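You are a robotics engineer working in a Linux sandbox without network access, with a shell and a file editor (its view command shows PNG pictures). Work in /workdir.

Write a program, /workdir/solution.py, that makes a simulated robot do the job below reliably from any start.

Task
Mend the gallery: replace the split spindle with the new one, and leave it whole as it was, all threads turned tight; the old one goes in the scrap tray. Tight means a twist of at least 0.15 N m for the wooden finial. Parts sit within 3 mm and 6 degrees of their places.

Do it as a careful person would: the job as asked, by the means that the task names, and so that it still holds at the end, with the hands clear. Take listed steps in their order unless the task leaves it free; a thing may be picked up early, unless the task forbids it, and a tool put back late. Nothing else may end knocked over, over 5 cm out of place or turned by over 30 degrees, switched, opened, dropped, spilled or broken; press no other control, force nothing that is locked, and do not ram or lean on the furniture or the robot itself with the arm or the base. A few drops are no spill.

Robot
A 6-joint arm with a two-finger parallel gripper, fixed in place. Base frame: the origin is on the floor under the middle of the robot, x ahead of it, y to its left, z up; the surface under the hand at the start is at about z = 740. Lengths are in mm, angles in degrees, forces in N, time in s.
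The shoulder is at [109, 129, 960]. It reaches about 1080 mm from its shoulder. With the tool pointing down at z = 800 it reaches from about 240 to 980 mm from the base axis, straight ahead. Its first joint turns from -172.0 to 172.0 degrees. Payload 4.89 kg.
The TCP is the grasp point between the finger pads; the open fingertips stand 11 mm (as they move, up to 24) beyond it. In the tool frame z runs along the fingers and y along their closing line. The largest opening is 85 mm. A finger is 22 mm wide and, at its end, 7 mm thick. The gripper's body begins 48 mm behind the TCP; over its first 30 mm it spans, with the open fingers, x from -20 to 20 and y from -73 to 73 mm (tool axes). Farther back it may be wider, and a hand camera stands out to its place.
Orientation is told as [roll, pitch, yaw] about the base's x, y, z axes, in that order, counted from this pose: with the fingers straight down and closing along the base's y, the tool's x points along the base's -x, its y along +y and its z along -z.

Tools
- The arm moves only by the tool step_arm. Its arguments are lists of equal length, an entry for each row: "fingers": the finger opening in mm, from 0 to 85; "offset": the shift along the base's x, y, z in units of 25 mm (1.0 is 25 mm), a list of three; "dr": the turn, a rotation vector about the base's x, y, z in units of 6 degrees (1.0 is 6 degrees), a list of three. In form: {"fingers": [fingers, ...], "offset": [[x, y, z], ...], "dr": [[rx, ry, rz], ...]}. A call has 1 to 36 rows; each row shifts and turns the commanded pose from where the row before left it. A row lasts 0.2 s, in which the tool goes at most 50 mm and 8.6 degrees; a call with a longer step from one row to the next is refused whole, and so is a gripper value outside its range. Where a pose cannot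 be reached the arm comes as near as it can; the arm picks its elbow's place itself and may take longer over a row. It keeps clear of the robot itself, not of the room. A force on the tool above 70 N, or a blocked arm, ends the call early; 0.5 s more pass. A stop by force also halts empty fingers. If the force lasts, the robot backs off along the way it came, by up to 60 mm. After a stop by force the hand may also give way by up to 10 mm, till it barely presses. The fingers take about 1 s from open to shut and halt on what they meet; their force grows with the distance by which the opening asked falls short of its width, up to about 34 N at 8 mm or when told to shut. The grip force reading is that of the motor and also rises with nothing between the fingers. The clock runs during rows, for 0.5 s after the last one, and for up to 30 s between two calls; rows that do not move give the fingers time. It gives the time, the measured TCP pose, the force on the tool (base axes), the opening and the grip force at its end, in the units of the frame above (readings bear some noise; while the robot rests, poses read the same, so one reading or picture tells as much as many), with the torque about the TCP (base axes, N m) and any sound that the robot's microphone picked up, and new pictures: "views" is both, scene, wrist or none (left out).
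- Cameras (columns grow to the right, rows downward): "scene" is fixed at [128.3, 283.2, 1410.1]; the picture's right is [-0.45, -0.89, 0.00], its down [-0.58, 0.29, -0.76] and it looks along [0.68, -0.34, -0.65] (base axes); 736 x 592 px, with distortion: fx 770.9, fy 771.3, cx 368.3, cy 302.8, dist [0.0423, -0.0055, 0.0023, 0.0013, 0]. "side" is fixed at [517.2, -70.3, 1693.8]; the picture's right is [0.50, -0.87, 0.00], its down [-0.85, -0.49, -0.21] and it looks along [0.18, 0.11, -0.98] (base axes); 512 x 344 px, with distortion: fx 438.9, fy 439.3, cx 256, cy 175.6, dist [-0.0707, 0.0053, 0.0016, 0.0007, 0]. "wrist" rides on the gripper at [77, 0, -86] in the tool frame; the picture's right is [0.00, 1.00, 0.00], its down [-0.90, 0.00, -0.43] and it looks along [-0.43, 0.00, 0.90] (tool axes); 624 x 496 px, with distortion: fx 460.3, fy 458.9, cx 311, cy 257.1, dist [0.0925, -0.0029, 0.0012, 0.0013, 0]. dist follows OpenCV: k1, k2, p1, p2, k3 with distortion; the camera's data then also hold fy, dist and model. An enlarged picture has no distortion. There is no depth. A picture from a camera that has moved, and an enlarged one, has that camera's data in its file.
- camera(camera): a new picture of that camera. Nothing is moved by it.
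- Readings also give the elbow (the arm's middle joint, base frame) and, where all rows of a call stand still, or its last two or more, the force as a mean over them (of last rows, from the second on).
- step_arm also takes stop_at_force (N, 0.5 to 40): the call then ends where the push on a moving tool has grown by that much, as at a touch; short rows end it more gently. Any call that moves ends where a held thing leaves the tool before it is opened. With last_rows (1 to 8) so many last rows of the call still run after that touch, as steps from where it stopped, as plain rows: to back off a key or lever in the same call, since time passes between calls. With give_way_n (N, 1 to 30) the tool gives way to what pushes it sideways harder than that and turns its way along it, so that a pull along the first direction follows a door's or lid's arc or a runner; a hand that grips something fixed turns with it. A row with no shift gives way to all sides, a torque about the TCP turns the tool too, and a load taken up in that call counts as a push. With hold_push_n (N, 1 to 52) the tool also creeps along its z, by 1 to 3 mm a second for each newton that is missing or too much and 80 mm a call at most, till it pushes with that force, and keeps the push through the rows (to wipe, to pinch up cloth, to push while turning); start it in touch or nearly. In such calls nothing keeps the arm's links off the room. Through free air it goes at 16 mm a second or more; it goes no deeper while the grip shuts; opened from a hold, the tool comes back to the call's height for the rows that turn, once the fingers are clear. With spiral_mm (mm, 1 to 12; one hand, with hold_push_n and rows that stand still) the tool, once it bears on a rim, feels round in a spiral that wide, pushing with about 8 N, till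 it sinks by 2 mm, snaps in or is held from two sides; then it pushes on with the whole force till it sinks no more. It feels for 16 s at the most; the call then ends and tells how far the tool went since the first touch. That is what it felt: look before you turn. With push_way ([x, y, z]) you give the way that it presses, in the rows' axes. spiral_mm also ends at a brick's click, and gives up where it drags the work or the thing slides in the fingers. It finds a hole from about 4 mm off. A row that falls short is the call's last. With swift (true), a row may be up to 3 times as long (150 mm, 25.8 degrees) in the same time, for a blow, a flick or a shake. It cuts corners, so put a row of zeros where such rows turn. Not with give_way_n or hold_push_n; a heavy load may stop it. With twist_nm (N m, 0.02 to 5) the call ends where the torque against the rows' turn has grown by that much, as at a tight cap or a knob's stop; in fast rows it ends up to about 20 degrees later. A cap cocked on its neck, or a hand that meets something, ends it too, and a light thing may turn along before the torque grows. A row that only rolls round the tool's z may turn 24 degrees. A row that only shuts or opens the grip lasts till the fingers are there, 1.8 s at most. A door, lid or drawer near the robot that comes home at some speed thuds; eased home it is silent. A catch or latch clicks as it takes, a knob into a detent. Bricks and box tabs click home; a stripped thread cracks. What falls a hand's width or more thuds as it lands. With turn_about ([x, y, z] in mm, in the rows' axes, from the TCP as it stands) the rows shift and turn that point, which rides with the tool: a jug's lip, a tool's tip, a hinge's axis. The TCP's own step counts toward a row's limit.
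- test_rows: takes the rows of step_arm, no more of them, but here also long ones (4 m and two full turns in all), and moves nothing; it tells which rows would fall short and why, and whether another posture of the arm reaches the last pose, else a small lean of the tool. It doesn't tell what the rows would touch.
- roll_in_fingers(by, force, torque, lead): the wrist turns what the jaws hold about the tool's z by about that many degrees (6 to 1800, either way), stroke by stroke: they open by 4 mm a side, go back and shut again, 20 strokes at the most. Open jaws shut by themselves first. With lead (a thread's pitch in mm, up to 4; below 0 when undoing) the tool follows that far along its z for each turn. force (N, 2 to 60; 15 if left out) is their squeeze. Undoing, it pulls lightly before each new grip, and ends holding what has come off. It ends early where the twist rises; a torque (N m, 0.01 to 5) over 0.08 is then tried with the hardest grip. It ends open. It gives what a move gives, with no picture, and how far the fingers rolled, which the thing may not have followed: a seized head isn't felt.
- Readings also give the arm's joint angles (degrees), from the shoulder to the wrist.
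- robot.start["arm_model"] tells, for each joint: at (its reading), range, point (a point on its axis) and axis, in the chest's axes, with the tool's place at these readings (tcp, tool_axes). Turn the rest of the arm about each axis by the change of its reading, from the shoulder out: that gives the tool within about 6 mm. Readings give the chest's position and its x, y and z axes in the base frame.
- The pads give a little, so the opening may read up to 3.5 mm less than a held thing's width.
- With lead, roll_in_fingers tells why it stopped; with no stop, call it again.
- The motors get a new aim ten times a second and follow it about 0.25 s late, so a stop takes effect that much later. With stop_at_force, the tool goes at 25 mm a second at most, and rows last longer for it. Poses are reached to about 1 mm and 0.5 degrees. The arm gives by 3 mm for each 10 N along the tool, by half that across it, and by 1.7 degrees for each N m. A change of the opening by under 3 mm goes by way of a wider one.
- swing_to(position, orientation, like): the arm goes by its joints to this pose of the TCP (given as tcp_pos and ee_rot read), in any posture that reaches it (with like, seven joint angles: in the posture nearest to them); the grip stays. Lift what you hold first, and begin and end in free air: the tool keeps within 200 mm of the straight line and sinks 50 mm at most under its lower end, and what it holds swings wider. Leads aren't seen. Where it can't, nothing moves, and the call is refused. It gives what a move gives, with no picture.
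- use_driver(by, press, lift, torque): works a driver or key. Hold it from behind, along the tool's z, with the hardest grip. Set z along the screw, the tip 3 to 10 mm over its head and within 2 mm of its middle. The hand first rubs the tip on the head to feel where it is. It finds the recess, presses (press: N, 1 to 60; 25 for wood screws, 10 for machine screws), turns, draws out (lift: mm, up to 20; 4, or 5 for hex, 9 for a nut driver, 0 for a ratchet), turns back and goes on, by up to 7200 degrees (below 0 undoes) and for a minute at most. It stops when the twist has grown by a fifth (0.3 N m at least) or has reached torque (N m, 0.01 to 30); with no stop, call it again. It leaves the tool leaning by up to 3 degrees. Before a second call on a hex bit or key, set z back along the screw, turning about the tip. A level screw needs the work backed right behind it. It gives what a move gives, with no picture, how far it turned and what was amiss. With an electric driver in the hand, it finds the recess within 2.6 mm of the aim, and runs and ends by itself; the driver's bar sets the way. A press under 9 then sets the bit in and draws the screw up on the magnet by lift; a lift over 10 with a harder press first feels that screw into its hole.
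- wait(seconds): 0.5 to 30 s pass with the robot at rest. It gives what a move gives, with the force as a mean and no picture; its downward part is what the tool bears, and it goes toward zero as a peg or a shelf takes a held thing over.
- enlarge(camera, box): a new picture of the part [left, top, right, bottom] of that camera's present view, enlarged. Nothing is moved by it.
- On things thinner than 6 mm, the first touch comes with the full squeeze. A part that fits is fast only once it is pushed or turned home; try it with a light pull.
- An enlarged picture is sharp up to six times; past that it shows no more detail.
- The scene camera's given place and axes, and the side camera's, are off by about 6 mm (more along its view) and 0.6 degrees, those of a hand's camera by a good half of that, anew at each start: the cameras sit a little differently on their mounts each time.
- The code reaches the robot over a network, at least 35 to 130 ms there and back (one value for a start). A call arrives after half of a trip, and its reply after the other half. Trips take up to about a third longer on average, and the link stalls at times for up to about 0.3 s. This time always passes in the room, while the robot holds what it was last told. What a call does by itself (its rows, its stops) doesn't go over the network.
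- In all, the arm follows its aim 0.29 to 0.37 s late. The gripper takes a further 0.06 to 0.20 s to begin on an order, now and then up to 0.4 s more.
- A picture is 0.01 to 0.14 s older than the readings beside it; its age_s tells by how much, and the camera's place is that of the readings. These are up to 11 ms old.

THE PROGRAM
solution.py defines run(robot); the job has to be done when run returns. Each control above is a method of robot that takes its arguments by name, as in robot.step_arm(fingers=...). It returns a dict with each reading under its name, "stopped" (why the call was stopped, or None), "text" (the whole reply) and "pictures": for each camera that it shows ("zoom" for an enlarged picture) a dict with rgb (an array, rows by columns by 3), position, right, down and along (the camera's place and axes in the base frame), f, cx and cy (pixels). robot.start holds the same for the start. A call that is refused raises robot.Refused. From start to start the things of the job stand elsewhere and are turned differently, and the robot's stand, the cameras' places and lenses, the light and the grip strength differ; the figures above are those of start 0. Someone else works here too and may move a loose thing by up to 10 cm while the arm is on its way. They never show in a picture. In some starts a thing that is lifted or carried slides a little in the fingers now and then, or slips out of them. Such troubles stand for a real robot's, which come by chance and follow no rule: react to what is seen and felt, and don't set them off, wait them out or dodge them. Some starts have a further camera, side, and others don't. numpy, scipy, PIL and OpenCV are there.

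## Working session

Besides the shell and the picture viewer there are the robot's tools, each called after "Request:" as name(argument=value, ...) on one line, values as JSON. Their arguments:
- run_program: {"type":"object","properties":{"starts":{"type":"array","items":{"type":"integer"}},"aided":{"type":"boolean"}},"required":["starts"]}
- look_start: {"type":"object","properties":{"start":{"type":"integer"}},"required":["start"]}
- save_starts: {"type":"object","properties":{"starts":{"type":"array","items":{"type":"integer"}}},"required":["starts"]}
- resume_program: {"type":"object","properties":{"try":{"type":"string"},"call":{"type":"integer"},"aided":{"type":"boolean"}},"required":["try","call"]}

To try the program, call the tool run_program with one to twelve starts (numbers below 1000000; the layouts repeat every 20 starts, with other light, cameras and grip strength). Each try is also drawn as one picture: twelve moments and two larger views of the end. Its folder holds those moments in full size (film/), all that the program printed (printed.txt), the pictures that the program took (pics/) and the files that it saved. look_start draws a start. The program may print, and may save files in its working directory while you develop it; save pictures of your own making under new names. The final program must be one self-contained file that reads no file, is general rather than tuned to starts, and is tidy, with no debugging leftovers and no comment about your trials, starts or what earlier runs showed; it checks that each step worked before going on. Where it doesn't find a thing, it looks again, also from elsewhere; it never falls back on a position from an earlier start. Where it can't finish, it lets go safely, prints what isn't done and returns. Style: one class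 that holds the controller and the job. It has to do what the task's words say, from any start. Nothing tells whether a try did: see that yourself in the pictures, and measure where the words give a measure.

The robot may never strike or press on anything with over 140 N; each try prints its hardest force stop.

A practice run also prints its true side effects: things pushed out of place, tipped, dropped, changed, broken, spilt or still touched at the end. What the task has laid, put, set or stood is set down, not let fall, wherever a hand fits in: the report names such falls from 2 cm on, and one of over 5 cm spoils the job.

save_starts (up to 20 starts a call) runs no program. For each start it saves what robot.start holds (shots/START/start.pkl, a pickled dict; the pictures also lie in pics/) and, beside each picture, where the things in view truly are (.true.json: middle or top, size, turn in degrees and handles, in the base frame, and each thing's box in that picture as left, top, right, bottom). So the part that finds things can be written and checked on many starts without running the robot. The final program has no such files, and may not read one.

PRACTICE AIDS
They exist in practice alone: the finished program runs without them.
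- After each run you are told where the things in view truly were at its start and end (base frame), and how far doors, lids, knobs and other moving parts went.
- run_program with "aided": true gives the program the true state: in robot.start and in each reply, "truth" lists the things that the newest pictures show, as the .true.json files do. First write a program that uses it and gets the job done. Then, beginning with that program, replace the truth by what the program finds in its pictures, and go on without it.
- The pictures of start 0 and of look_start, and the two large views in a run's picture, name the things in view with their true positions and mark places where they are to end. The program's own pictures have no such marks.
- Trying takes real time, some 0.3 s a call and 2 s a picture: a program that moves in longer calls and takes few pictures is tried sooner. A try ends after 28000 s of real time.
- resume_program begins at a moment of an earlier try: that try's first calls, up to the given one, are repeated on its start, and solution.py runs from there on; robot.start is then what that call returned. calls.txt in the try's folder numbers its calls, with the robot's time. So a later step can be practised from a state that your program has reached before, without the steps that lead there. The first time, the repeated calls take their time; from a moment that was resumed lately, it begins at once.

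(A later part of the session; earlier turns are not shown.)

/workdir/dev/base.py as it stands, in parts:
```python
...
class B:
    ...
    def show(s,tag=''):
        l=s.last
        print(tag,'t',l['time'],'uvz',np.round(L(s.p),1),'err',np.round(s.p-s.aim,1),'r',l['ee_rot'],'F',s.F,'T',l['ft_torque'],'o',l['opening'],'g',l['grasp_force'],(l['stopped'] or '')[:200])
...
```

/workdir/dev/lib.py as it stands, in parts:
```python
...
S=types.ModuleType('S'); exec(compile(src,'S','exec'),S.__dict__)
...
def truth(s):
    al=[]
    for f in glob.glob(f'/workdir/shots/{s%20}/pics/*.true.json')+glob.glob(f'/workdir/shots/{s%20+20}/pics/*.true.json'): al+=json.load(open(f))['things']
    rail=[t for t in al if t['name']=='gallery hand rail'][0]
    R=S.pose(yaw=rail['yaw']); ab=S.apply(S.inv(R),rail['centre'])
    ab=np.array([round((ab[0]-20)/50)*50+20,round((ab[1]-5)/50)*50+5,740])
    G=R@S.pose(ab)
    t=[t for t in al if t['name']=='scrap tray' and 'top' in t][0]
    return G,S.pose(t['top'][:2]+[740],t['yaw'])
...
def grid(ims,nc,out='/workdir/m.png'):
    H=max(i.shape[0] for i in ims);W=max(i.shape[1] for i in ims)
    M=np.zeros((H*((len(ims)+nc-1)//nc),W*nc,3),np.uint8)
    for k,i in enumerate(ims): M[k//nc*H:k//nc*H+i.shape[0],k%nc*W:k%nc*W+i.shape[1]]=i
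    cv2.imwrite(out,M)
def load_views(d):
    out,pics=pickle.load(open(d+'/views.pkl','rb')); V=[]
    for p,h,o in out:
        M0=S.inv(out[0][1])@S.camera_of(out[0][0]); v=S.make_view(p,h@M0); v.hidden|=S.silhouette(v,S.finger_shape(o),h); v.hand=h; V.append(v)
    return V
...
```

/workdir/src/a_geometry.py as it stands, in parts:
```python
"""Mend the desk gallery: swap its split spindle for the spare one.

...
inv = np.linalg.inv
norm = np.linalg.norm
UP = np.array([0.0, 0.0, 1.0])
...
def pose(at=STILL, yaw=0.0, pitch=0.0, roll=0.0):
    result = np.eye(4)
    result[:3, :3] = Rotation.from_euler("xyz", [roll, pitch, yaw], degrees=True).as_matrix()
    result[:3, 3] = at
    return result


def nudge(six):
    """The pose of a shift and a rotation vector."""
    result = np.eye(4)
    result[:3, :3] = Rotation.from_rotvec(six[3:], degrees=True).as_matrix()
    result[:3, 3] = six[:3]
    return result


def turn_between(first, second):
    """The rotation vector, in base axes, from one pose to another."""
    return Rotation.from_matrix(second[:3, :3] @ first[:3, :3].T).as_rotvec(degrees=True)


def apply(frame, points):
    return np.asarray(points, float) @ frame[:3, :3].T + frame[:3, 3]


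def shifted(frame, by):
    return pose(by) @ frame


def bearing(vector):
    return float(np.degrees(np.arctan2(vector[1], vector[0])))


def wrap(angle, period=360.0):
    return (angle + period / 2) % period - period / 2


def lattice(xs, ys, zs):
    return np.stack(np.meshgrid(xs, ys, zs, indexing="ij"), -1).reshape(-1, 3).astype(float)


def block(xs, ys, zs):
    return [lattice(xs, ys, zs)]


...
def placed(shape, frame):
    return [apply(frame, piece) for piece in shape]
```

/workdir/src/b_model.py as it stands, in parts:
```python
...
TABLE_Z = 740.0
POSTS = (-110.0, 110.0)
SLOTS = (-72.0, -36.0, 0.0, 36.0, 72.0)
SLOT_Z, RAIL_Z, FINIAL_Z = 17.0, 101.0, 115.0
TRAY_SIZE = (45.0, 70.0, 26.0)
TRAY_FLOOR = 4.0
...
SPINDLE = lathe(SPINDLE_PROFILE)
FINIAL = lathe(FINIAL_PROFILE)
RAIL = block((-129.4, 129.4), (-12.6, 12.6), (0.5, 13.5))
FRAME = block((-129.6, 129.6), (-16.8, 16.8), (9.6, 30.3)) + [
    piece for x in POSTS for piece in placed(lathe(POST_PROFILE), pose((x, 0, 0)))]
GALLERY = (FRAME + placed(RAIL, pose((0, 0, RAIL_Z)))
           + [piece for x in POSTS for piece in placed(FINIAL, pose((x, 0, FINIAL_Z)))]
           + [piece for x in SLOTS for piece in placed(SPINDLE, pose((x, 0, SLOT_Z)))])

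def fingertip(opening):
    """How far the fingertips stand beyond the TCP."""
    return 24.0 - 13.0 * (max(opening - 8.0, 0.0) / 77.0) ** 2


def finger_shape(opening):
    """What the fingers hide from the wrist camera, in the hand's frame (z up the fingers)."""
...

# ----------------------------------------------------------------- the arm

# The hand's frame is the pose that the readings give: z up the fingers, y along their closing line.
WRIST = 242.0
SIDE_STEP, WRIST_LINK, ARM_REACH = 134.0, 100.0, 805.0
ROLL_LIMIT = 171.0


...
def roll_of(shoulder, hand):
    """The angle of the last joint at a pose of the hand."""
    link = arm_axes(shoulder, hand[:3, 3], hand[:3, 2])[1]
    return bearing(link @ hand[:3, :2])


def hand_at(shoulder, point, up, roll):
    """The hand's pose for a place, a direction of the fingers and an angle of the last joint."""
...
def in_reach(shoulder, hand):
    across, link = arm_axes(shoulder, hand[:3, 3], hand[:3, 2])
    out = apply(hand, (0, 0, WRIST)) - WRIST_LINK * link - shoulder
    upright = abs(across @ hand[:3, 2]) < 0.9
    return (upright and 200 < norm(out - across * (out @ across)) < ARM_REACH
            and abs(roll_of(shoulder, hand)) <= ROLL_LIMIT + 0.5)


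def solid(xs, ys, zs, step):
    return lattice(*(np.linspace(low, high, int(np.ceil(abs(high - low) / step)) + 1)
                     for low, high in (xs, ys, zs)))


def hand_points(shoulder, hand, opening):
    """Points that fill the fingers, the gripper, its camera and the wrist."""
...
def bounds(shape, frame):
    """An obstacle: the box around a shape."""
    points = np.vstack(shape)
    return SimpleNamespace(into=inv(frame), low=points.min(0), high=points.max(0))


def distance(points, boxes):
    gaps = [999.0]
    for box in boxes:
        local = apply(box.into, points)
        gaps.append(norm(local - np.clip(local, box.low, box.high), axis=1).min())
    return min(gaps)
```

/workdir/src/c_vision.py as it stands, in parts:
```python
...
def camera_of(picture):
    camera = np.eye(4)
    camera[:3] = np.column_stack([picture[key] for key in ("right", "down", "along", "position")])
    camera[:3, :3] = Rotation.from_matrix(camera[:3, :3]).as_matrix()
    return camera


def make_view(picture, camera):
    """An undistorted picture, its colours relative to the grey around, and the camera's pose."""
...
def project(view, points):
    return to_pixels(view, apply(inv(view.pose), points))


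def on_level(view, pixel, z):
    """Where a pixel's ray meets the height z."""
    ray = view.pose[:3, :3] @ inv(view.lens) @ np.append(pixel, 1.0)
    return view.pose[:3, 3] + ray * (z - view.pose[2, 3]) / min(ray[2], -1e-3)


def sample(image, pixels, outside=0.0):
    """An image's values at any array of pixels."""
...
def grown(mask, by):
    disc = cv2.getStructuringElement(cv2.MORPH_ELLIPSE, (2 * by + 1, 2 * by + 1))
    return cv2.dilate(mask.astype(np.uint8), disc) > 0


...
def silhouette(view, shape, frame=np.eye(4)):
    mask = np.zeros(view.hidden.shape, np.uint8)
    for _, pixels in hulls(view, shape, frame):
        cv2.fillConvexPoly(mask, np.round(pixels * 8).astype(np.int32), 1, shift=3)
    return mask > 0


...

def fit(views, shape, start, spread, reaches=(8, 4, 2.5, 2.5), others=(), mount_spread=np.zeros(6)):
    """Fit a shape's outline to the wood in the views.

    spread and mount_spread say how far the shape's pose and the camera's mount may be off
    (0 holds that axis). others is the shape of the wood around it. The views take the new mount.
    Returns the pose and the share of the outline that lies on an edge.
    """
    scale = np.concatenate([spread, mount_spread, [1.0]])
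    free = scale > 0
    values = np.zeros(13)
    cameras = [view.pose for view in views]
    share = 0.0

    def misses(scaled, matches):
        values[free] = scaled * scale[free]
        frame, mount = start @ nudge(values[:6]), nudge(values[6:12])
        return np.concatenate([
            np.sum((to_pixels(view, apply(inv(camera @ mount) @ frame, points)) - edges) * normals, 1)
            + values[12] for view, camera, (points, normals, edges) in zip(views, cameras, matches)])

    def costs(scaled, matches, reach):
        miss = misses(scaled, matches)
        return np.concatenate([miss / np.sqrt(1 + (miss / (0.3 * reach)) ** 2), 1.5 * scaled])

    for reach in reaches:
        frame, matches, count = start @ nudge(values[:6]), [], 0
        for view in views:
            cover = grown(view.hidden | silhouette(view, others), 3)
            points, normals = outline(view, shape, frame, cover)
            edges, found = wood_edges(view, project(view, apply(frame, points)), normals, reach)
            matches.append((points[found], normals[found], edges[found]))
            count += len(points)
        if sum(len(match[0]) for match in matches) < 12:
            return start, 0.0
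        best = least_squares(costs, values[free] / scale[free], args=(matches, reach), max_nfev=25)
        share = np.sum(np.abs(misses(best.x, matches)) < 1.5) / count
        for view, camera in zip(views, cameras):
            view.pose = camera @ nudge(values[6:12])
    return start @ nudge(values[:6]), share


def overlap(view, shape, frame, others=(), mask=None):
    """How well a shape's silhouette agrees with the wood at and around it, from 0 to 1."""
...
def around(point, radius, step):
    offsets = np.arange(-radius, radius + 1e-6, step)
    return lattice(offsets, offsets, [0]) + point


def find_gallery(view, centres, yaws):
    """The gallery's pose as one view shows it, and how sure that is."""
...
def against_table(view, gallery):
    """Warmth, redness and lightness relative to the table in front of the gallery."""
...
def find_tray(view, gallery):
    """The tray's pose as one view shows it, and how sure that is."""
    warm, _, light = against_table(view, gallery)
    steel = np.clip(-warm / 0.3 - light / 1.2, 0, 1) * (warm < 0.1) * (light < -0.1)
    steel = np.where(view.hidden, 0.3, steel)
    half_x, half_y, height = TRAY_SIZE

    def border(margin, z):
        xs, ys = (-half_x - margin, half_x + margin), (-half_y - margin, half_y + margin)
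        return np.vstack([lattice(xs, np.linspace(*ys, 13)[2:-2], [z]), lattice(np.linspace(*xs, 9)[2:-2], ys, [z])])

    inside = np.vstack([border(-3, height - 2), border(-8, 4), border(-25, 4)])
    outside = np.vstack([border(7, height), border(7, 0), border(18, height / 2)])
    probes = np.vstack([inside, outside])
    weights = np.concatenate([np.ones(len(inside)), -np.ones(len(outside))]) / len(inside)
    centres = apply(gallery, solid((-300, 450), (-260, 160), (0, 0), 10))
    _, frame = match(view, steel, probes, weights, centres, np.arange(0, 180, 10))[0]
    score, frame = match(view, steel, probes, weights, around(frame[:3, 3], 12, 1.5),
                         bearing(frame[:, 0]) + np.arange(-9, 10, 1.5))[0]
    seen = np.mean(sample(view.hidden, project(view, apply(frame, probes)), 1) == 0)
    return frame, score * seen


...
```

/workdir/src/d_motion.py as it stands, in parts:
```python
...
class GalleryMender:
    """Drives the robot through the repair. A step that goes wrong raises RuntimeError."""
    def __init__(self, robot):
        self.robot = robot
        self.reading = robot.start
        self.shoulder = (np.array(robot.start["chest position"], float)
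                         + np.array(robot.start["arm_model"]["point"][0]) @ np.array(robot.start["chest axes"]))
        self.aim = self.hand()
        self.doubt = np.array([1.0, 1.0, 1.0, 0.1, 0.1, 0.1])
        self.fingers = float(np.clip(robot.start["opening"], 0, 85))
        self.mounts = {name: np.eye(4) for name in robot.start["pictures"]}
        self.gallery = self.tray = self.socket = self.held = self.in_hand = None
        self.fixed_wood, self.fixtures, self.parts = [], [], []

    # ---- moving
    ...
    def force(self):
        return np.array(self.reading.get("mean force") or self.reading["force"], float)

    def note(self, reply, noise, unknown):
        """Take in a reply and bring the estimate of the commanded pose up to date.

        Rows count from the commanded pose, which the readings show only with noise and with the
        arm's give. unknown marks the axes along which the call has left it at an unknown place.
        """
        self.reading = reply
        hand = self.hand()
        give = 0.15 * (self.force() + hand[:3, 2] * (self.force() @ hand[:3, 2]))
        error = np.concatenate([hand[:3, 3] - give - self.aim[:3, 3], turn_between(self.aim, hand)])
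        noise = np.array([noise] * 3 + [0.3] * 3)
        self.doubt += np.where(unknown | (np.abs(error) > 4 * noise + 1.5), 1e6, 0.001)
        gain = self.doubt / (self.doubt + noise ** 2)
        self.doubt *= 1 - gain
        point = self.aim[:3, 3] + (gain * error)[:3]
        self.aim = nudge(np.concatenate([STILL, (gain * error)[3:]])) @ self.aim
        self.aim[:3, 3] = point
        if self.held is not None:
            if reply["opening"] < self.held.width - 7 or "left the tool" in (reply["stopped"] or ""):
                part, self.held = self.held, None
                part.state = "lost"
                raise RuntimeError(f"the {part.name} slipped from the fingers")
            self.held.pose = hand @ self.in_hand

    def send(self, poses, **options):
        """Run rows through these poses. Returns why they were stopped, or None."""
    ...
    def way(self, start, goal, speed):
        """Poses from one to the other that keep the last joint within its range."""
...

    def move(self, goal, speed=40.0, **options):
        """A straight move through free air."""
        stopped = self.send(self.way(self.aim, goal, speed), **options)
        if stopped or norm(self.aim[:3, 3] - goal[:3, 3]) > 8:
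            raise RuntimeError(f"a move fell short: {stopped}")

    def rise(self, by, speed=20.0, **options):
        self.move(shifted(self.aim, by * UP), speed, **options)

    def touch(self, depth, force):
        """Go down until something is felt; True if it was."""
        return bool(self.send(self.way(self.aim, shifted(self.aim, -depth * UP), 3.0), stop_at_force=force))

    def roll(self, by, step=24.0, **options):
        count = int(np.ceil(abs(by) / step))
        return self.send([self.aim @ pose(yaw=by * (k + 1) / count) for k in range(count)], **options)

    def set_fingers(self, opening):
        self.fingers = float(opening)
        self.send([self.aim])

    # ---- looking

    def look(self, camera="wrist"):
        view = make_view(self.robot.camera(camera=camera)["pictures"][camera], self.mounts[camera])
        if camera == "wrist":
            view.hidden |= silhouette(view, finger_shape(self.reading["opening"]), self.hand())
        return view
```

View /workdir/m.png

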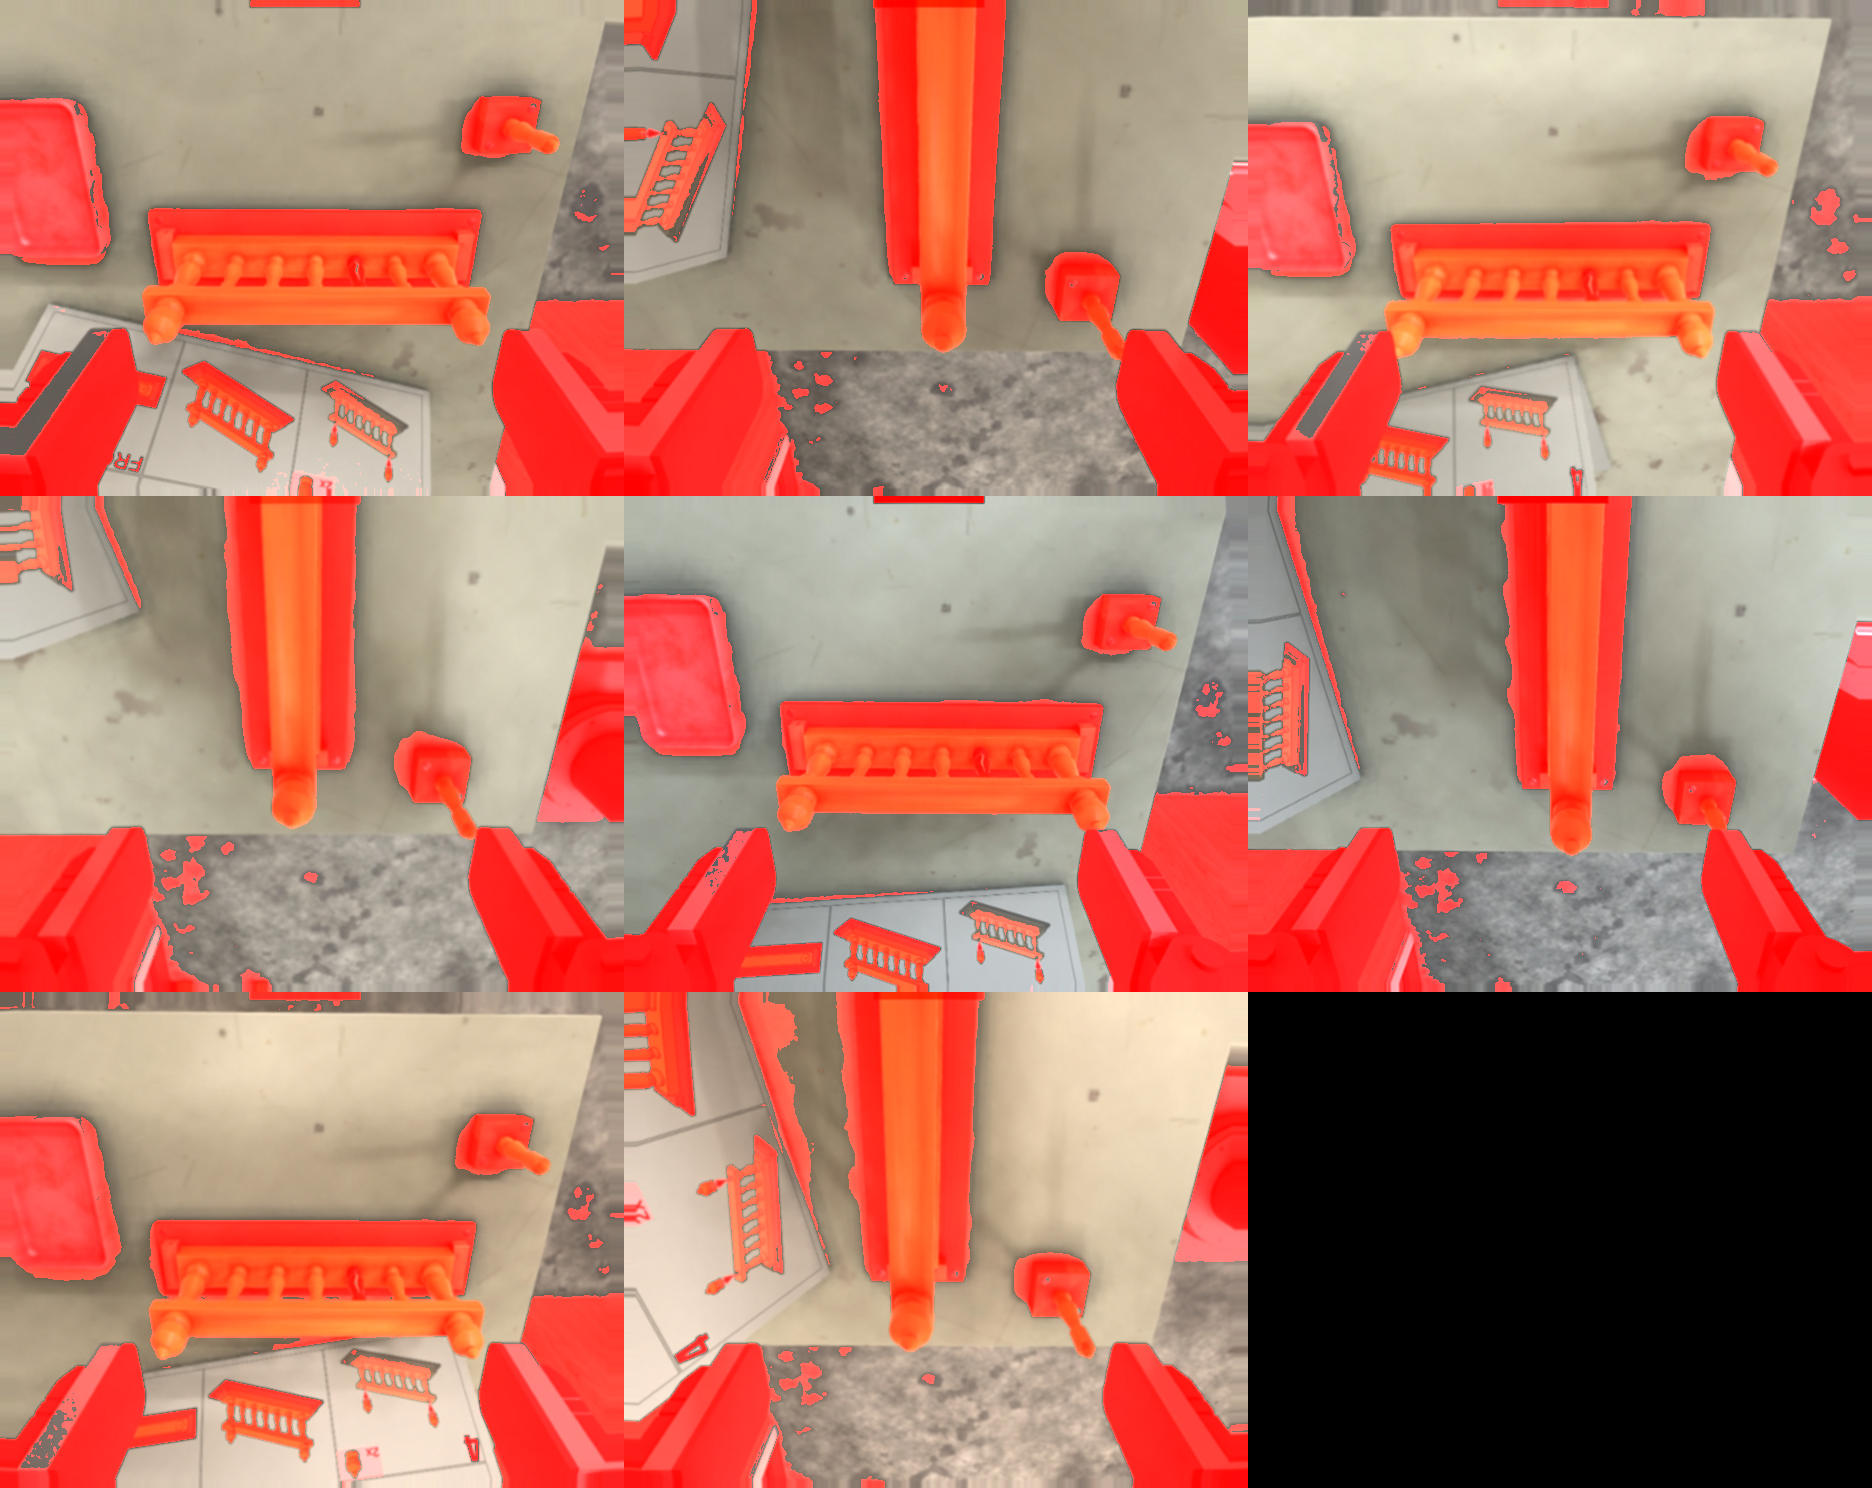

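```bash
cd /workdir/dev; cat > t7.py <<'E'
from lib import *
ims=[]
for s in (0,6,11,15):
    V=load_views(f'/workdir/runs/014_start{s}'); G,T=truth(s)
    for v in V[0],V[-3]:
        w,r,l=S.against_table(v,G); l=l.astype(np.float32)
        g=cv2.GaussianBlur(np.abs(cv2.GaussianBlur(l,(0,0),1.5)-cv2.GaussianBlur(l,(0,0),4)),(0,0),5)
        print(np.percentile(g[20:100,150:400],[50,95])*100,np.percentile(g[400:480,220:420],[5,50])*100)
        bare=(w>-0.11)&(w<.22)&(abs(r)<.08)&(l>-.6)&(l<.35)
        im=np.clip(v.rgb[:,:,::-1]*1.4,0,255).astype(np.uint8); im[~bare,2]=255; im[g>.011,0]=255; ims.append(im)
grid(ims,3)
E
python t7.py
```

```text
[0.17 0.52] [0.18 4.51]
[ 1.52 10.16] [1.27 2.12]
[0.17 2.61] [0.18 1.35]
[1.31 8.83] [1.12 1.92]
[0.18 0.72] [0.66 5.9 ]
[ 1.38 11.09] [1.35 2.24]
[0.18 5.51] [0.1 3.8]
[1.31 8.62] [1.22 2.08]
```

View /workdir/m.png

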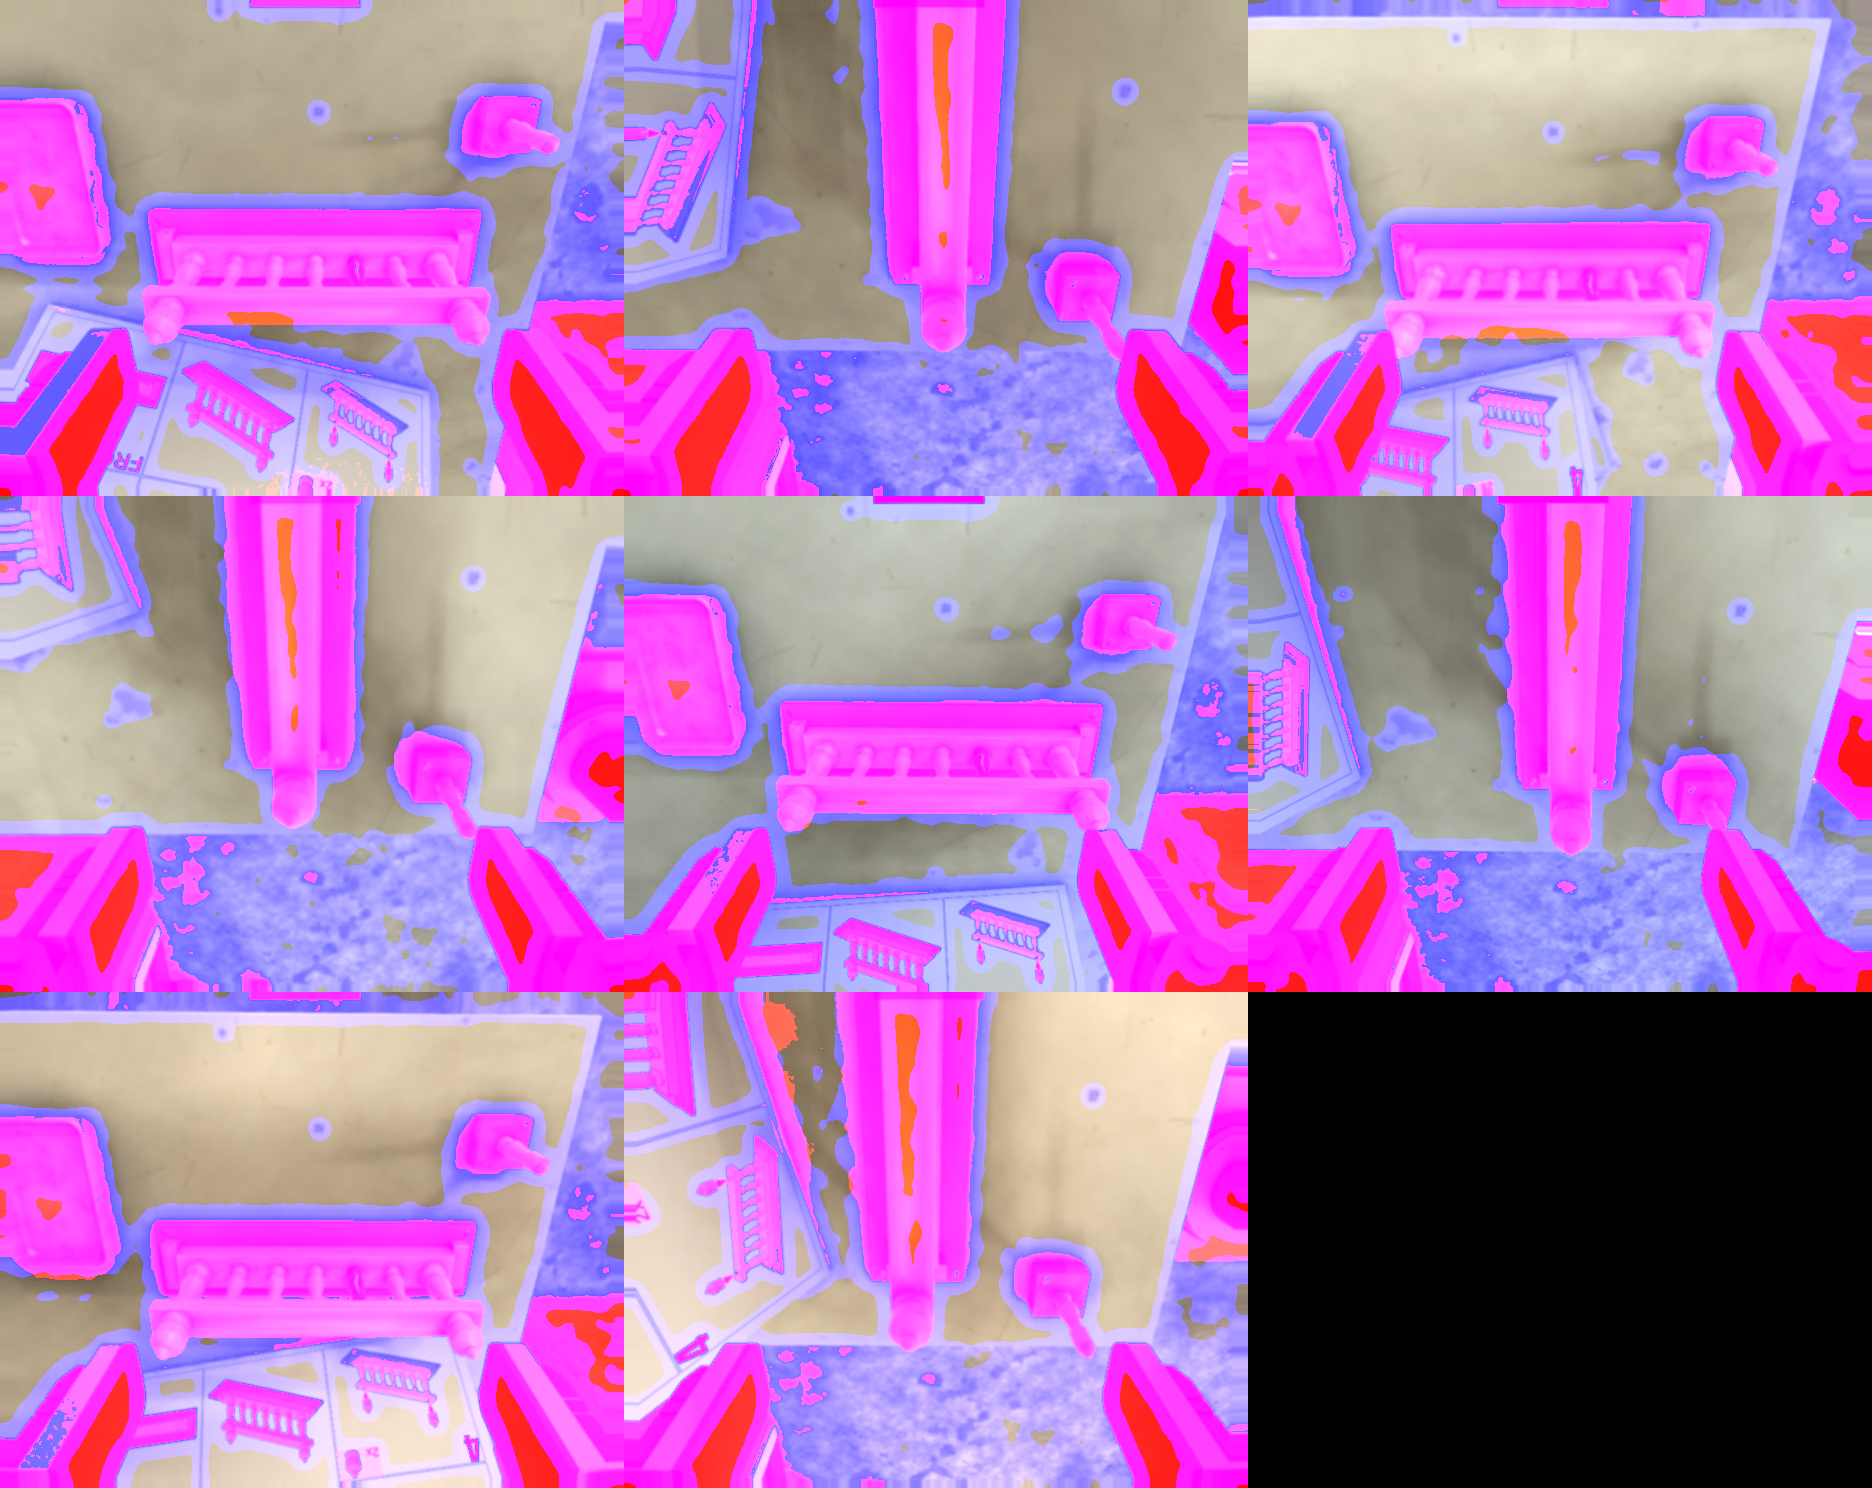

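```bash
cd /workdir; grep -h -v "^go t\|^grip t\|truth\|^tq\|^joint\|^elbow\|^chest\|^time\|^tcp\|^ee_\|^force\|^ft_\|^opening\|^grasp\|^fix" runs/0{03,04,05,06,07,09,10,11,12}_start0/printed.txt | cut -c1-700 | sort | uniq -c | sort -rn | head -40; grep -h -o "stopped in row.*" runs/*/printed.txt | sed 's/row [0-9]*/row N/' | sort | uniq -c; cat dev/e9.py | head -70
```

```text
      6 strokes: 6
      6    TEXT []
      3 fingers rolled: -720.0
      2 fingers rolled: 720.0
      2 [{'name': 'wooden finial', 'centre': [612.0, 173.0, 880.0], 'size': [24.0, 24.0, 41.0], 'yaw': 66.0, 'tilt': 0, 'foot_top_z': [859.0, 900.0]}, {'name': 'wooden finial', 'centre': [767.0, 18.0, 875.0], 'size': [24.0, 24.0, 41.0], 'yaw': -45.0, 'tilt': 0, 'foot_top_z': [855.0, 896.0]}]
      2 [([651.0, 27.0, 747.0], -45.0, 0, [740.0, 754.0])]
      2  t 574.8 uvz [110.2   0.1 930.4] err [0. 0. 0.] r [-1.0, -0.5, -10.8] F [-0.1  0.2  0.6] T [0.02, -0.01, 0.01] o 35.3 g 0.1 
      1 {'stopped': 'it has come off its thread and is still held', 'time': 219.0, 'tcp_pos': [611.2, 172.4, 898.0], 'ee_rot': [-1.1, 0.0, 155.3], 'force': [0.5, 0.7, -0.3], 'ft_torque': [0.01, -0.02, 0.03], 'opening': 23.0, 'grasp_force': 33.9, 'joint angles': [3.5, 18.8, 0.0, 106.0, 125.3, 89.0, -151.8], 'elbow': [195.2, 13.4, 1363.6], 'chest position': [0.1, -0.0, 960.0], 'chest axes': [[1.0, 0.0, 0.0], [0.0, 1.0, 0.0], [0.0, 0.0, 1.0]], 'fingers rolled': -110.0, 'strokes': 2}
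      1 turned t 97.7 p [767.4, 17.9, 886.5] r [0.1, -0.1, 166.1] F [-0.1, -5.6, -0.7] T [0.14, 0.0, -0.01] o 23.1 g 33.9 stop None
      1 turned t 92.4 p [611.8, 172.8, 892.1] r [-0.1, -0.1, 160.3] F [-2.21  2.85 -0.18] T [0.08, 0.08, -0.04] o 23.6 g 33.1 
      1 turned t 9.9 p [612.4, 173.2, 883.4] r [0.1, -0.1, 179.7] F [-0.1, -6.9, -2.4] T [0.04, -0.07, -0.04] o 22.9 g 33.4 stop None
      1 turned t 87.7 p [767.4, 17.6, 884.4] r [0.2, -0.1, 166.0] F [2.1, -3.8, -2.5] T [0.0, 0.03, 0.0] o 23.6 g 33.8 stop None
      1 turned t 81.8 p [611.1, 173.6, 889.2] r [0.3, 0.1, 160.0] F [-1.04 -3.2  -7.14] T [0.03, -0.05, -0.02] o 23.4 g 34.3 
      1 turned t 69.8 p [610.8, 173.6, 888.9] r [0.0, -0.1, 159.9] F [-2.79  1.34 -2.07] T [-0.04, -0.02, -0.04] o 23.6 g 33.9 
      1 turned t 60.9 p [612.6, 173.3, 890.2] r [0.4, 0.3, -180.0] F [3.2, -4.0, 1.8] T [-0.04, 0.0, -0.03] o 23.2 g 33.8 stop None
      1 turned t 59.0 p [611.1, 173.4, 887.9] r [0.1, -0.1, 159.7] F [ 0.39 -0.3  -8.54] T [0.01, -0.03, 0.03] o 23.5 g 34.6 
      1 turned t 50.7 p [613.3, 173.5, 888.1] r [0.5, 0.3, 179.9] F [4.9, -6.0, 0.7] T [-0.02, -0.2, 0.03] o 23.6 g 33.3 stop None
      1 turned t 46.8 p [612.7, 172.8, 887.5] r [0.1, 0.2, 159.9] F [ 4.38 -4.17 -2.89] T [-0.01, -0.12, -0.04] o 23.2 g 33.7 
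      1 turned t 40.5 p [612.4, 173.4, 887.8] r [0.6, 0.1, 179.5] F [0.0, -5.6, 2.8] T [-0.06, -0.04, 0.06] o 23.1 g 33.9 stop None
      1 turned t 34.5 p [611.4, 173.4, 885.8] r [-0.2, -0.2, 159.9] F [-0.72 -2.48 -1.61] T [0.01, -0.01, -0.03] o 23.8 g 33.8 
      1 turned t 30.3 p [612.6, 173.4, 886.9] r [0.5, 0.2, 179.9] F [4.8, -8.3, 2.1] T [-0.11, -0.12, -0.02] o 23.4 g 33.9 stop None
      1 turned t 22.1 p [610.7, 173.5, 884.9] r [-0.2, 0.0, 160.4] F [ 0.68  3.92 -2.81] T [-0.06, -0.08, -0.02] o 23.0 g 34.1 
      1 turned t 202.8 p [767.8, 18.0, 893.6] r [0.1, 0.1, 146.3] F [-0.62  0.1   0.36] T [-0.03, -0.01, 0.04] o 23.1 g 33.6 
      1 turned t 20.1 p [612.0, 173.2, 885.5] r [0.4, 0.2, 179.5] F [4.9, -3.6, -0.5] T [-0.16, -0.12, 0.0] o 23.6 g 34.0 stop None
      1 turned t 192.1 p [767.1, 17.7, 889.7] r [0.3, -0.1, 146.4] F [ 0.2  -0.25 -5.22] T [0.02, 0.02, 0.02] o 23.7 g 33.7 
      1 turned t 181.3 p [767.1, 18.0, 888.5] r [0.0, -0.2, 146.6] F [-1.19  3.95 -4.32] T [0.0, -0.06, 0.04] o 23.1 g 34.1 
      1 turned t 170.7 p [767.6, 17.4, 887.7] r [0.0, 0.0, 147.0] F [-2.83  1.   -4.48] T [0.05, -0.08, -0.03] o 23.6 g 34.0 
      1 turned t 159.4 p [767.7, 17.2, 886.8] r [0.3, 0.2, 147.0] F [-3.2   1.26 -3.96] T [0.02, -0.05, -0.02] o 23.7 g 33.4 
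      1 turned t 148.7 p [767.0, 17.9, 885.6] r [0.2, -0.2, 147.0] F [-2.68  0.56 -6.61] T [0.07, 0.01, 0.01] o 23.4 g 33.8 
      1 turned t 137.7 p [767.3, 17.7, 884.5] r [0.1, -0.1, 146.5] F [ 0.47 -0.15 -5.3 ] T [0.0, 0.01, 0.02] o 23.4 g 34.3 
      1 turned t 128.5 p [767.6, 17.9, 889.4] r [0.4, -0.1, 166.0] F [-2.8, -8.0, 2.5] T [0.09, -0.11, -0.03] o 23.1 g 34.2 stop None
      1 turned t 118.3 p [768.7, 17.7, 887.9] r [0.4, 0.2, 166.3] F [6.0, -7.8, -2.1] T [0.15, -0.11, 0.03] o 23.7 g 33.8 stop None
      1 turned t 107.9 p [768.4, 17.6, 887.6] r [0.5, 0.1, 165.8] F [1.9, -4.6, 1.8] T [-0.05, -0.19, -0.01] o 23.6 g 34.4 stop None
      1 turn t 508.1 uvz [ 1.099e+02 -2.000e-01  8.886e+02] err [0. 0. 0.] r [-0.2, 0.0, -159.8] F [-0.5  0.3  3.9] T [-0.03, 0.05, 0.03] o 22.8 g 34.0 
      1 turn t 506.2 uvz [ 1.102e+02 -1.000e-01  8.889e+02] err [0. 0. 0.] r [-0.1, 0.1, -60.0] F [ 0.6 -0.2  2.9] T [0.0, 0.05, 0.06] o 22.8 g 33.8 
      1 turn t 504.3 uvz [1.099e+02 4.000e-01 8.893e+02] err [0. 0. 0.] r [-0.1, 0.2, 40.1] F [-1.7  0.5  5.6] T [0.01, 0.07, 0.01] o 22.8 g 33.9 
      1 turn t 395.2 uvz [-1.101e+02 -5.000e-01  8.904e+02] err [0. 0. 0.] r [0.2, 0.1, -146.2] F [-1.2 -1.1  5.5] T [0.01, 0.03, -0.01] o 23.5 g 33.8 
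      1 turn t 393.2 uvz [-1.094e+02 -2.000e-01  8.908e+02] err [0. 0. 0.] r [0.1, 0.0, -46.0] F [ 2.  -2.6  3.4] T [-0.09, -0.06, 0.06] o 23.5 g 33.6 
      1 turn t 391.3 uvz [-1.101e+02  4.000e-01  8.909e+02] err [0. 0. 0.] r [0.1, 0.0, 54.0] F [4.9 1.  4.3] T [0.02, 0.06, 0.02] o 23.5 g 33.8 
      1 touch t 73.8 p [548.9, 10.1, 763.8] r [0.0, 0.1, 44.9] F [-0.9, -0.6, 1.7] T [0.01, -0.01, 0.0] o 0.0 g 26.2 stop stopped in row 10: the force on the tool changed by as much as was asked; the commanded pose now lies on the row's line, as far along as the tool got
      4 stopped in row N: it sank and bears again, or is held from two sides; the commanded pose is now the measured one
      4 stopped in row N: it sank and bears again, or is held from two sides; the commanded pose is now the measured one']
     12 stopped in row N: the force on the tool changed by as much as was asked; the commanded pose now lies on the row's line, as far along as the tool got
      2 stopped in row N: the held thing left the tool; the commanded pose is now the measured one
      1 stopped in row N: the torque grew by the amount asked; the commanded pose is now the measured one
def run(robot):
    b=B(robot); b.show()
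    for i in range(3):
        b.rows([(0,Z,Z)]*5,hold_push_n=8,spiral_mm=3); b.show('spiral'); b.tr('r6','rail')
        if b.p[2]<867: break
    b.grip(45); b.by([0,0,70],v=15); b.tr('r7','rail')
    for u,pu,off in ((-110,-40,[1,0.5,0]),(110,60,[0,0,0])):
        b.go(W(pu,-160,940),Y+90,0,f=45); b.go(W(pu,-160,820)); T=b.tr('f0','finial')
        q=min((np.array(t['centre'],float) for t in T),key=lambda q:np.linalg.norm(q-b.p))
        b.go([q[0],q[1],790],v=5); fix(b,3); b.go([q[0],q[1],769],v=6); b.grip(0,2); b.pic('f1')
        b.go([q[0],q[1],930],v=30); b.go(W(u,0,930),v=30); 
        j=b.last['joint angles']
        b.go(yaw=j[0]+150,w=24)
        b.go(W(u,0,897),v=5);T=b.tr('f2','finial'); 
        b.by(off,v=1)
        b.by([0,0,-12],v=1.5,stop_at_force=4); b.tr('f3','finial')
        b.rows([(0,Z,Z)]*5,hold_push_n=6,spiral_mm=3); b.show('spiral'); b.tr('f4','finial')
        y0=b.yaw
        for k in range(3):
            b.rows([(0,Z,np.array([0,0,-20.]))]*5,hold_push_n=5); b.show('turn'); b.tr('f5','finial')
        b.by([0,0,3],rest=3); b.tr('f6','finial'); b.by([0,0,-2],rest=2)
        for k in range(8):
            z=b.p[2]
            if z<885.3: break
            b.grip(34); b.go(W(u,0,z),y0,w=24); b.grip(0); b.go(yaw=y0-300,w=24,twist_nm=0.1); b.tr('f7','finial')
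        b.grip(34); b.go(W(u,0,b.p[2]),y0-150,w=24)
        r=robot.roll_in_fingers(by=720,force=20,torque=0.22,lead=1.0); b.last=r; print(r['text']); b.sync(); b.f=36; b.tr('f8','finial')
        b.by([0,0,50],v=15)
```

```bash
cd /workdir && python - <<'E'
f='src/c_vision.py'; s=open(f).read()
# fit: nudge about the shape's middle in given axes
s=s.replace('''def fit(views, shape, start, spread, reaches=(8, 4, 2.5, 2.5), others=(), mount_spread=np.zeros(6)):
    """Fit a shape's outline to the wood in the views.

    spread and mount_spread say how far the shape's pose and the camera's mount may be off
    (0 holds that axis). others is the shape of the wood around it. The views take the new mount.
    Returns the pose and the share of the outline that lies on an edge.
    """
''','''def fit(views, shape, start, spread, reaches=(8, 4, 2.5, 2.5), others=(), axes=np.eye(4),
        mount_spread=np.zeros(6)):
    """Fit a shape's outline to the wood in the views.

    spread says how far the shape may be off along and about the axes, mount_spread the same for
    the camera (0 holds that axis). others is the shape of the wood around it. The views take the
    new mount. Returns the pose and the share of the outline that lies on an edge.
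    """
    pivot = axes.copy()
    pivot[:3, 3] = apply(start, middle(shape))
    rest = inv(pivot) @ start
''')
s=s.replace("frame, mount = start @ nudge(values[:6]), nudge(values[6:12])","frame, mount = pivot @ nudge(values[:6]) @ rest, nudge(values[6:12])")
s=s.replace("frame, matches, count = start @ nudge(values[:6]), [], 0","frame, matches, count = pivot @ nudge(values[:6]) @ rest, [], 0")
s=s.replace("    return start @ nudge(values[:6]), share","    return pivot @ nudge(values[:6]) @ rest, share")
s=s.replace('''    share = 0.0

    def misses''','''    covers = [grown(view.hidden | silhouette(view, others), 3) for view in views]
    share = 0.0

    def misses''')
s=s.replace('''        for view in views:
            cover = grown(view.hidden | silhouette(view, others), 3)
''','''        for view, cover in zip(views, covers):
''')
a=s.index("    seen = np.mean(sample(view.hidden")
s=s[:a]+'''    pixels = project(view, apply(frame, probes))
    seen = sample(view.hidden, pixels, 1) == 0
    if seen.mean() < 0.55:
        return frame, 0.0
    values = sample(steel, pixels)
    return frame, values[seen & (weights > 0)].mean() - values[seen & (weights < 0)].mean()


def bare_table(view, gallery, smooth):
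    """The mask of what has the table's colour and, if asked, its smoothness."""
    warm, red, light = against_table(view, gallery)
    bare = (warm > -0.11) & (warm < 0.25) & (np.abs(red) < 0.1) & (light > -0.75) & (light < 0.4)
    if smooth:
        grain = np.abs(cv2.GaussianBlur(view.light, (0, 0), 1.5) - cv2.GaussianBlur(view.light, (0, 0), 4))
        bare &= cv2.GaussianBlur(grain, (0, 0), 5) < 0.011
    return bare & ~view.hidden


def wood_of(view, part):
    """The mask of what has a part's colour; the split spindle is dark and red."""
    dark = (view.red > 0.33) & (view.warm > 0.35) & (view.red > 0.55 * view.warm)
    if not part.dark:
        return view.wood & ~dark
    return cv2.morphologyEx(dark.astype(np.uint8), cv2.MORPH_CLOSE, np.ones((7, 7), np.uint8)) > 0


def postures(part, heading):
    """The ways in which a part can rest on the table, with its long side along a heading."""
    if part.shape is RAIL:
        return [pose((0, 0, TABLE_Z), heading)]
    lying = [pose((0, 0, TABLE_Z + part.radius), heading + turn, 90) for turn in (0, 180)]
    return lying + [pose((0, 0, TABLE_Z + part.stands_at))]


def spot(view, part, others):
    """Poses at which a view seems to show a loose part, the likeliest first."""
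    mask = wood_of(view, part)
    loose = mask & ~grown(view.hidden | silhouette(view, others), 3)
    count, labels, stats, centres = cv2.connectedComponentsWithStats(loose.astype(np.uint8))
    centre = middle(part.shape)
    found = []
    for label in 1 + np.argsort(-stats[1:, cv2.CC_STAT_AREA])[:10]:
        area = stats[label, cv2.CC_STAT_AREA]
        if area < 40:
            break
        pixels = np.argwhere(labels == label)[:, ::-1]
        long_side = np.linalg.eigh(np.cov(pixels.T))[1][:, 1]
        heading = bearing(on_level(view, centres[label] + 5 * long_side, TABLE_Z)
                          - on_level(view, centres[label] - 5 * long_side, TABLE_Z))
        for frame in postures(part, heading):
            level = apply(frame, centre)[2]
            target = on_level(view, centres[label], level)
            frame = shifted(frame, target - apply(frame, centre))
            own = silhouette(view, part.shape, frame)
            if norm(target - part.pose[:3, 3]) > 700 or not 0.25 < area / (own.sum() + 1) < 2.5:
                continue
            frame = shifted(frame, target - on_level(view, np.argwhere(own).mean(0)[::-1], level))
            frame, share = fit([view], part.shape, frame, (8, 8, 0, 0, 0, 6), (10, 5, 3), others)
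            quality = overlap(view, part.shape, frame, others, mask)
            away = norm(apply(frame, centre) - apply(part.pose, centre))
            if quality > 0.55:
                found.append((quality + 0.3 * share - away / 1000, frame))
    return [frame for _, frame in sorted(found, key=lambda item: -item[0])]

'''
s=s.replace("    count, labels, stats, centres = cv2","    _, labels, stats, centres = cv2")
open(f,'w').write(s)

f='src/a_geometry.py'; s=open(f).read()
s+='''
def middle(shape):
    points = np.vstack(shape)
    return (points.min(0) + points.max(0)) / 2


def tilt_of(frame):
    return float(np.degrees(np.arccos(np.clip(frame[2, 2], -1, 1))))

'''
open(f,'w').write(s)

f='src/b_model.py'; s=open(f).read()
s=s.replace("SLOT_Z, RAIL_Z, FINIAL_Z = 17.0, 101.0, 115.0\n","""SLOT_Z, RAIL_Z, FINIAL_Z, STUD_TOP = 17.0, 101.0, 115.0, 123.0
TENON = 13.0
THREAD_PITCH, THREAD_TURNS = 1.0, 6.2
TIGHT = 0.25
""")
a=s.index("def fingertip(")
s=s[:a]+'''def new_part(name, shape, home, dark=False):
    """A part's record. Its state is "placed" (at home), "held", "loose" or "lost"."""
    width, radius, stands_at = {id(FINIAL): (23.5, 11.7, 0), id(RAIL): (26, 13, 0), id(SPINDLE): (13, 7, 8)}[id(shape)]
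    return SimpleNamespace(name=name, shape=shape, home=home, pose=home, state="placed", dark=dark,
                           width=width, radius=radius, stands_at=stands_at)


'''+s[a:]
s=s.replace('''

# ----------------------------------------------------------------- the arm
''','''
def side_grip(part, height, beyond, pitch):
    """The hand in a turned part's frame, leaning against its axis, the pads' ends beyond it."""
    corner = np.array([11.0 if pitch > -80 else 0.0, 0, -fingertip(part.width)])
    return pose((beyond, 0, height), pitch=pitch) @ pose(-corner)


def grips(part):
    """Poses of the hand in which it can take a part as it rests, the best first."""
    if part.shape is RAIL:
        return [(part.pose, pose((along, 0, 24), turn)) for along in (0, 30, -30, 60, -60) for turn in (0, 180)]
    height = 20.0 if part.shape is FINIAL else 74.0
    if tilt_of(part.pose) < 12:
        grip = side_grip(part, height, 11, -45) if part.dark else pose((0, 0, 29 if part.shape is FINIAL else 87))
        facing = bearing(part.home[:, 0]) + 90
        return [(pose(part.pose[:3, 3], facing + turn), grip) for turn in sorted(range(-165, 181, 15), key=abs)]
    frame = pose(part.pose[:3, 3], bearing(part.pose[:, 2]), tilt_of(part.pose))
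    leaning = [side_grip(part, height, part.radius - 2, pitch) for pitch in (-35, -45)]
    square = [side_grip(part, height, part.radius - 2, -90) @ pose(yaw=turn) for turn in (0, 180)]
    return [(frame, grip) for grip in (square + leaning if part.dark else leaning + square)]


# ----------------------------------------------------------------- the arm
''')
s=s.replace('"""Poses of the hand in which it can take a part as it rests, the best first."""','"""Ways to take a part as it rests, the best first: its pose, and the hand\'s in its frame."""')
open(f,'w').write(s)

f='src/d_motion.py'; s=open(f).read()
s=s.replace('''        self.mounts = {name: np.eye(4) for name in robot.start["pictures"]}
        self.gallery = self.tray = self.socket = self.held = self.in_hand = None
        self.fixed_wood, self.fixtures, self.parts = [], [], []
''','''        self.mount = inv(self.aim) @ camera_of(robot.start["pictures"]["wrist"])
        self.gallery = self.tray = self.table = self.held = self.in_hand = None
        self.rail = self.old = self.new = None
        self.finials, self.parts, self.fixed_wood, self.fixtures, self.behind = [], [], [], [], []
''')
s=s.replace('''            self.held.pose = hand @ self.in_hand
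''','''            self.held.pose = hand @ self.in_hand
''')
s=s.replace('''    def move(self, goal, speed=40.0, **options):
        """A straight move through free air."""
        stopped = self.send(self.way(self.aim, goal, speed), **options)
''','''    def move(self, goal, speed=45.0, rest=0, **options):
        """A straight move through free air."""
        stopped = self.send(self.way(self.aim, goal, speed) + [goal] * rest, **options)
''')
s=s.replace("def roll(self, by, step=24.0, **options):","def roll(self, by, step=23.9, **options):")
a=s.index("    # ---- looking")
s=s[:a]+'''    def press(self, force, spiral):
        """Push down and feel round until the held part has sunk into its place."""
        self.send([self.aim] * 5, hold_push_n=force, spiral_mm=spiral, push_way=[0, 0, -1])

    # ---- keeping clear

    def obstacles(self, but=None):
        boxes = self.fixtures + [bounds(part.shape, part.pose) for part in self.parts
                                 if part is not but and part.state in ("placed", "loose")]
        if self.tray is not None:
            x, y, z = TRAY_SIZE
            walls = [block((-x, x), (side * y, side * (y - 6)), (0, z)) for side in (-1, 1)]
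            walls += [block((side * x, side * (x - 6)), (-y, y), (0, z)) for side in (-1, 1)]
            boxes += [bounds(wall, self.tray) for wall in walls]
        return boxes

    def clearance(self, hand, opening, boxes):
        """How far the hand and what it holds stay from the obstacles; 0 if it can't go there."""
        points = hand_points(self.shoulder, hand, opening)
        if not in_reach(self.shoulder, hand) or points[:, 2].min() < TABLE_Z - 1:
            return 0.0
        if self.held is not None:
            points = np.vstack([points, apply(hand @ self.in_hand, self.held.filling)])
        return distance(points, boxes)

    def travel(self, goal, rest=0):
        """Go up as far as need be, across, and down to the goal."""
        boxes = self.obstacles() + self.behind
        lowest = max(self.aim[2, 3], goal[2, 3])
        opening = max(self.fingers, self.reading["opening"])
        best = (-1.0, None, None)
        for height in np.arange(lowest, max(lowest, TABLE_Z + 330) + 1, 15):
            start, end = (shifted(hand, (height - hand[2, 3]) * UP) for hand in (self.aim, goal))
            gap = min(self.clearance(hand, opening, boxes) for hand in [start] + self.way(start, end, 15))
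            best = max(best, (gap, start, end), key=lambda item: item[0])
            if gap > 14:
                break
        gap, start, end = best
        if gap < 3:
            raise RuntimeError("no free way for the hand")
        speed = 45.0 if self.held is None else 30.0
        if start[2, 3] > self.aim[2, 3] + 1:
            self.move(start, speed)
        if end[2, 3] > goal[2, 3] + 1:
            self.move(end, speed)
        self.move(goal, speed, rest)

    # ---- looking

    def look(self):
        view = make_view(self.robot.camera(camera="wrist")["pictures"]["wrist"], self.hand() @ self.mount)
        view.hidden |= silhouette(view, finger_shape(self.reading["opening"]), self.hand())
        return view

    def look_from(self, hand):
        if self.held is None:
            self.fingers = 85.0
        self.travel(hand, rest=1)
        return self.look()

    def look_past_load(self, view):
        if self.held is not None:
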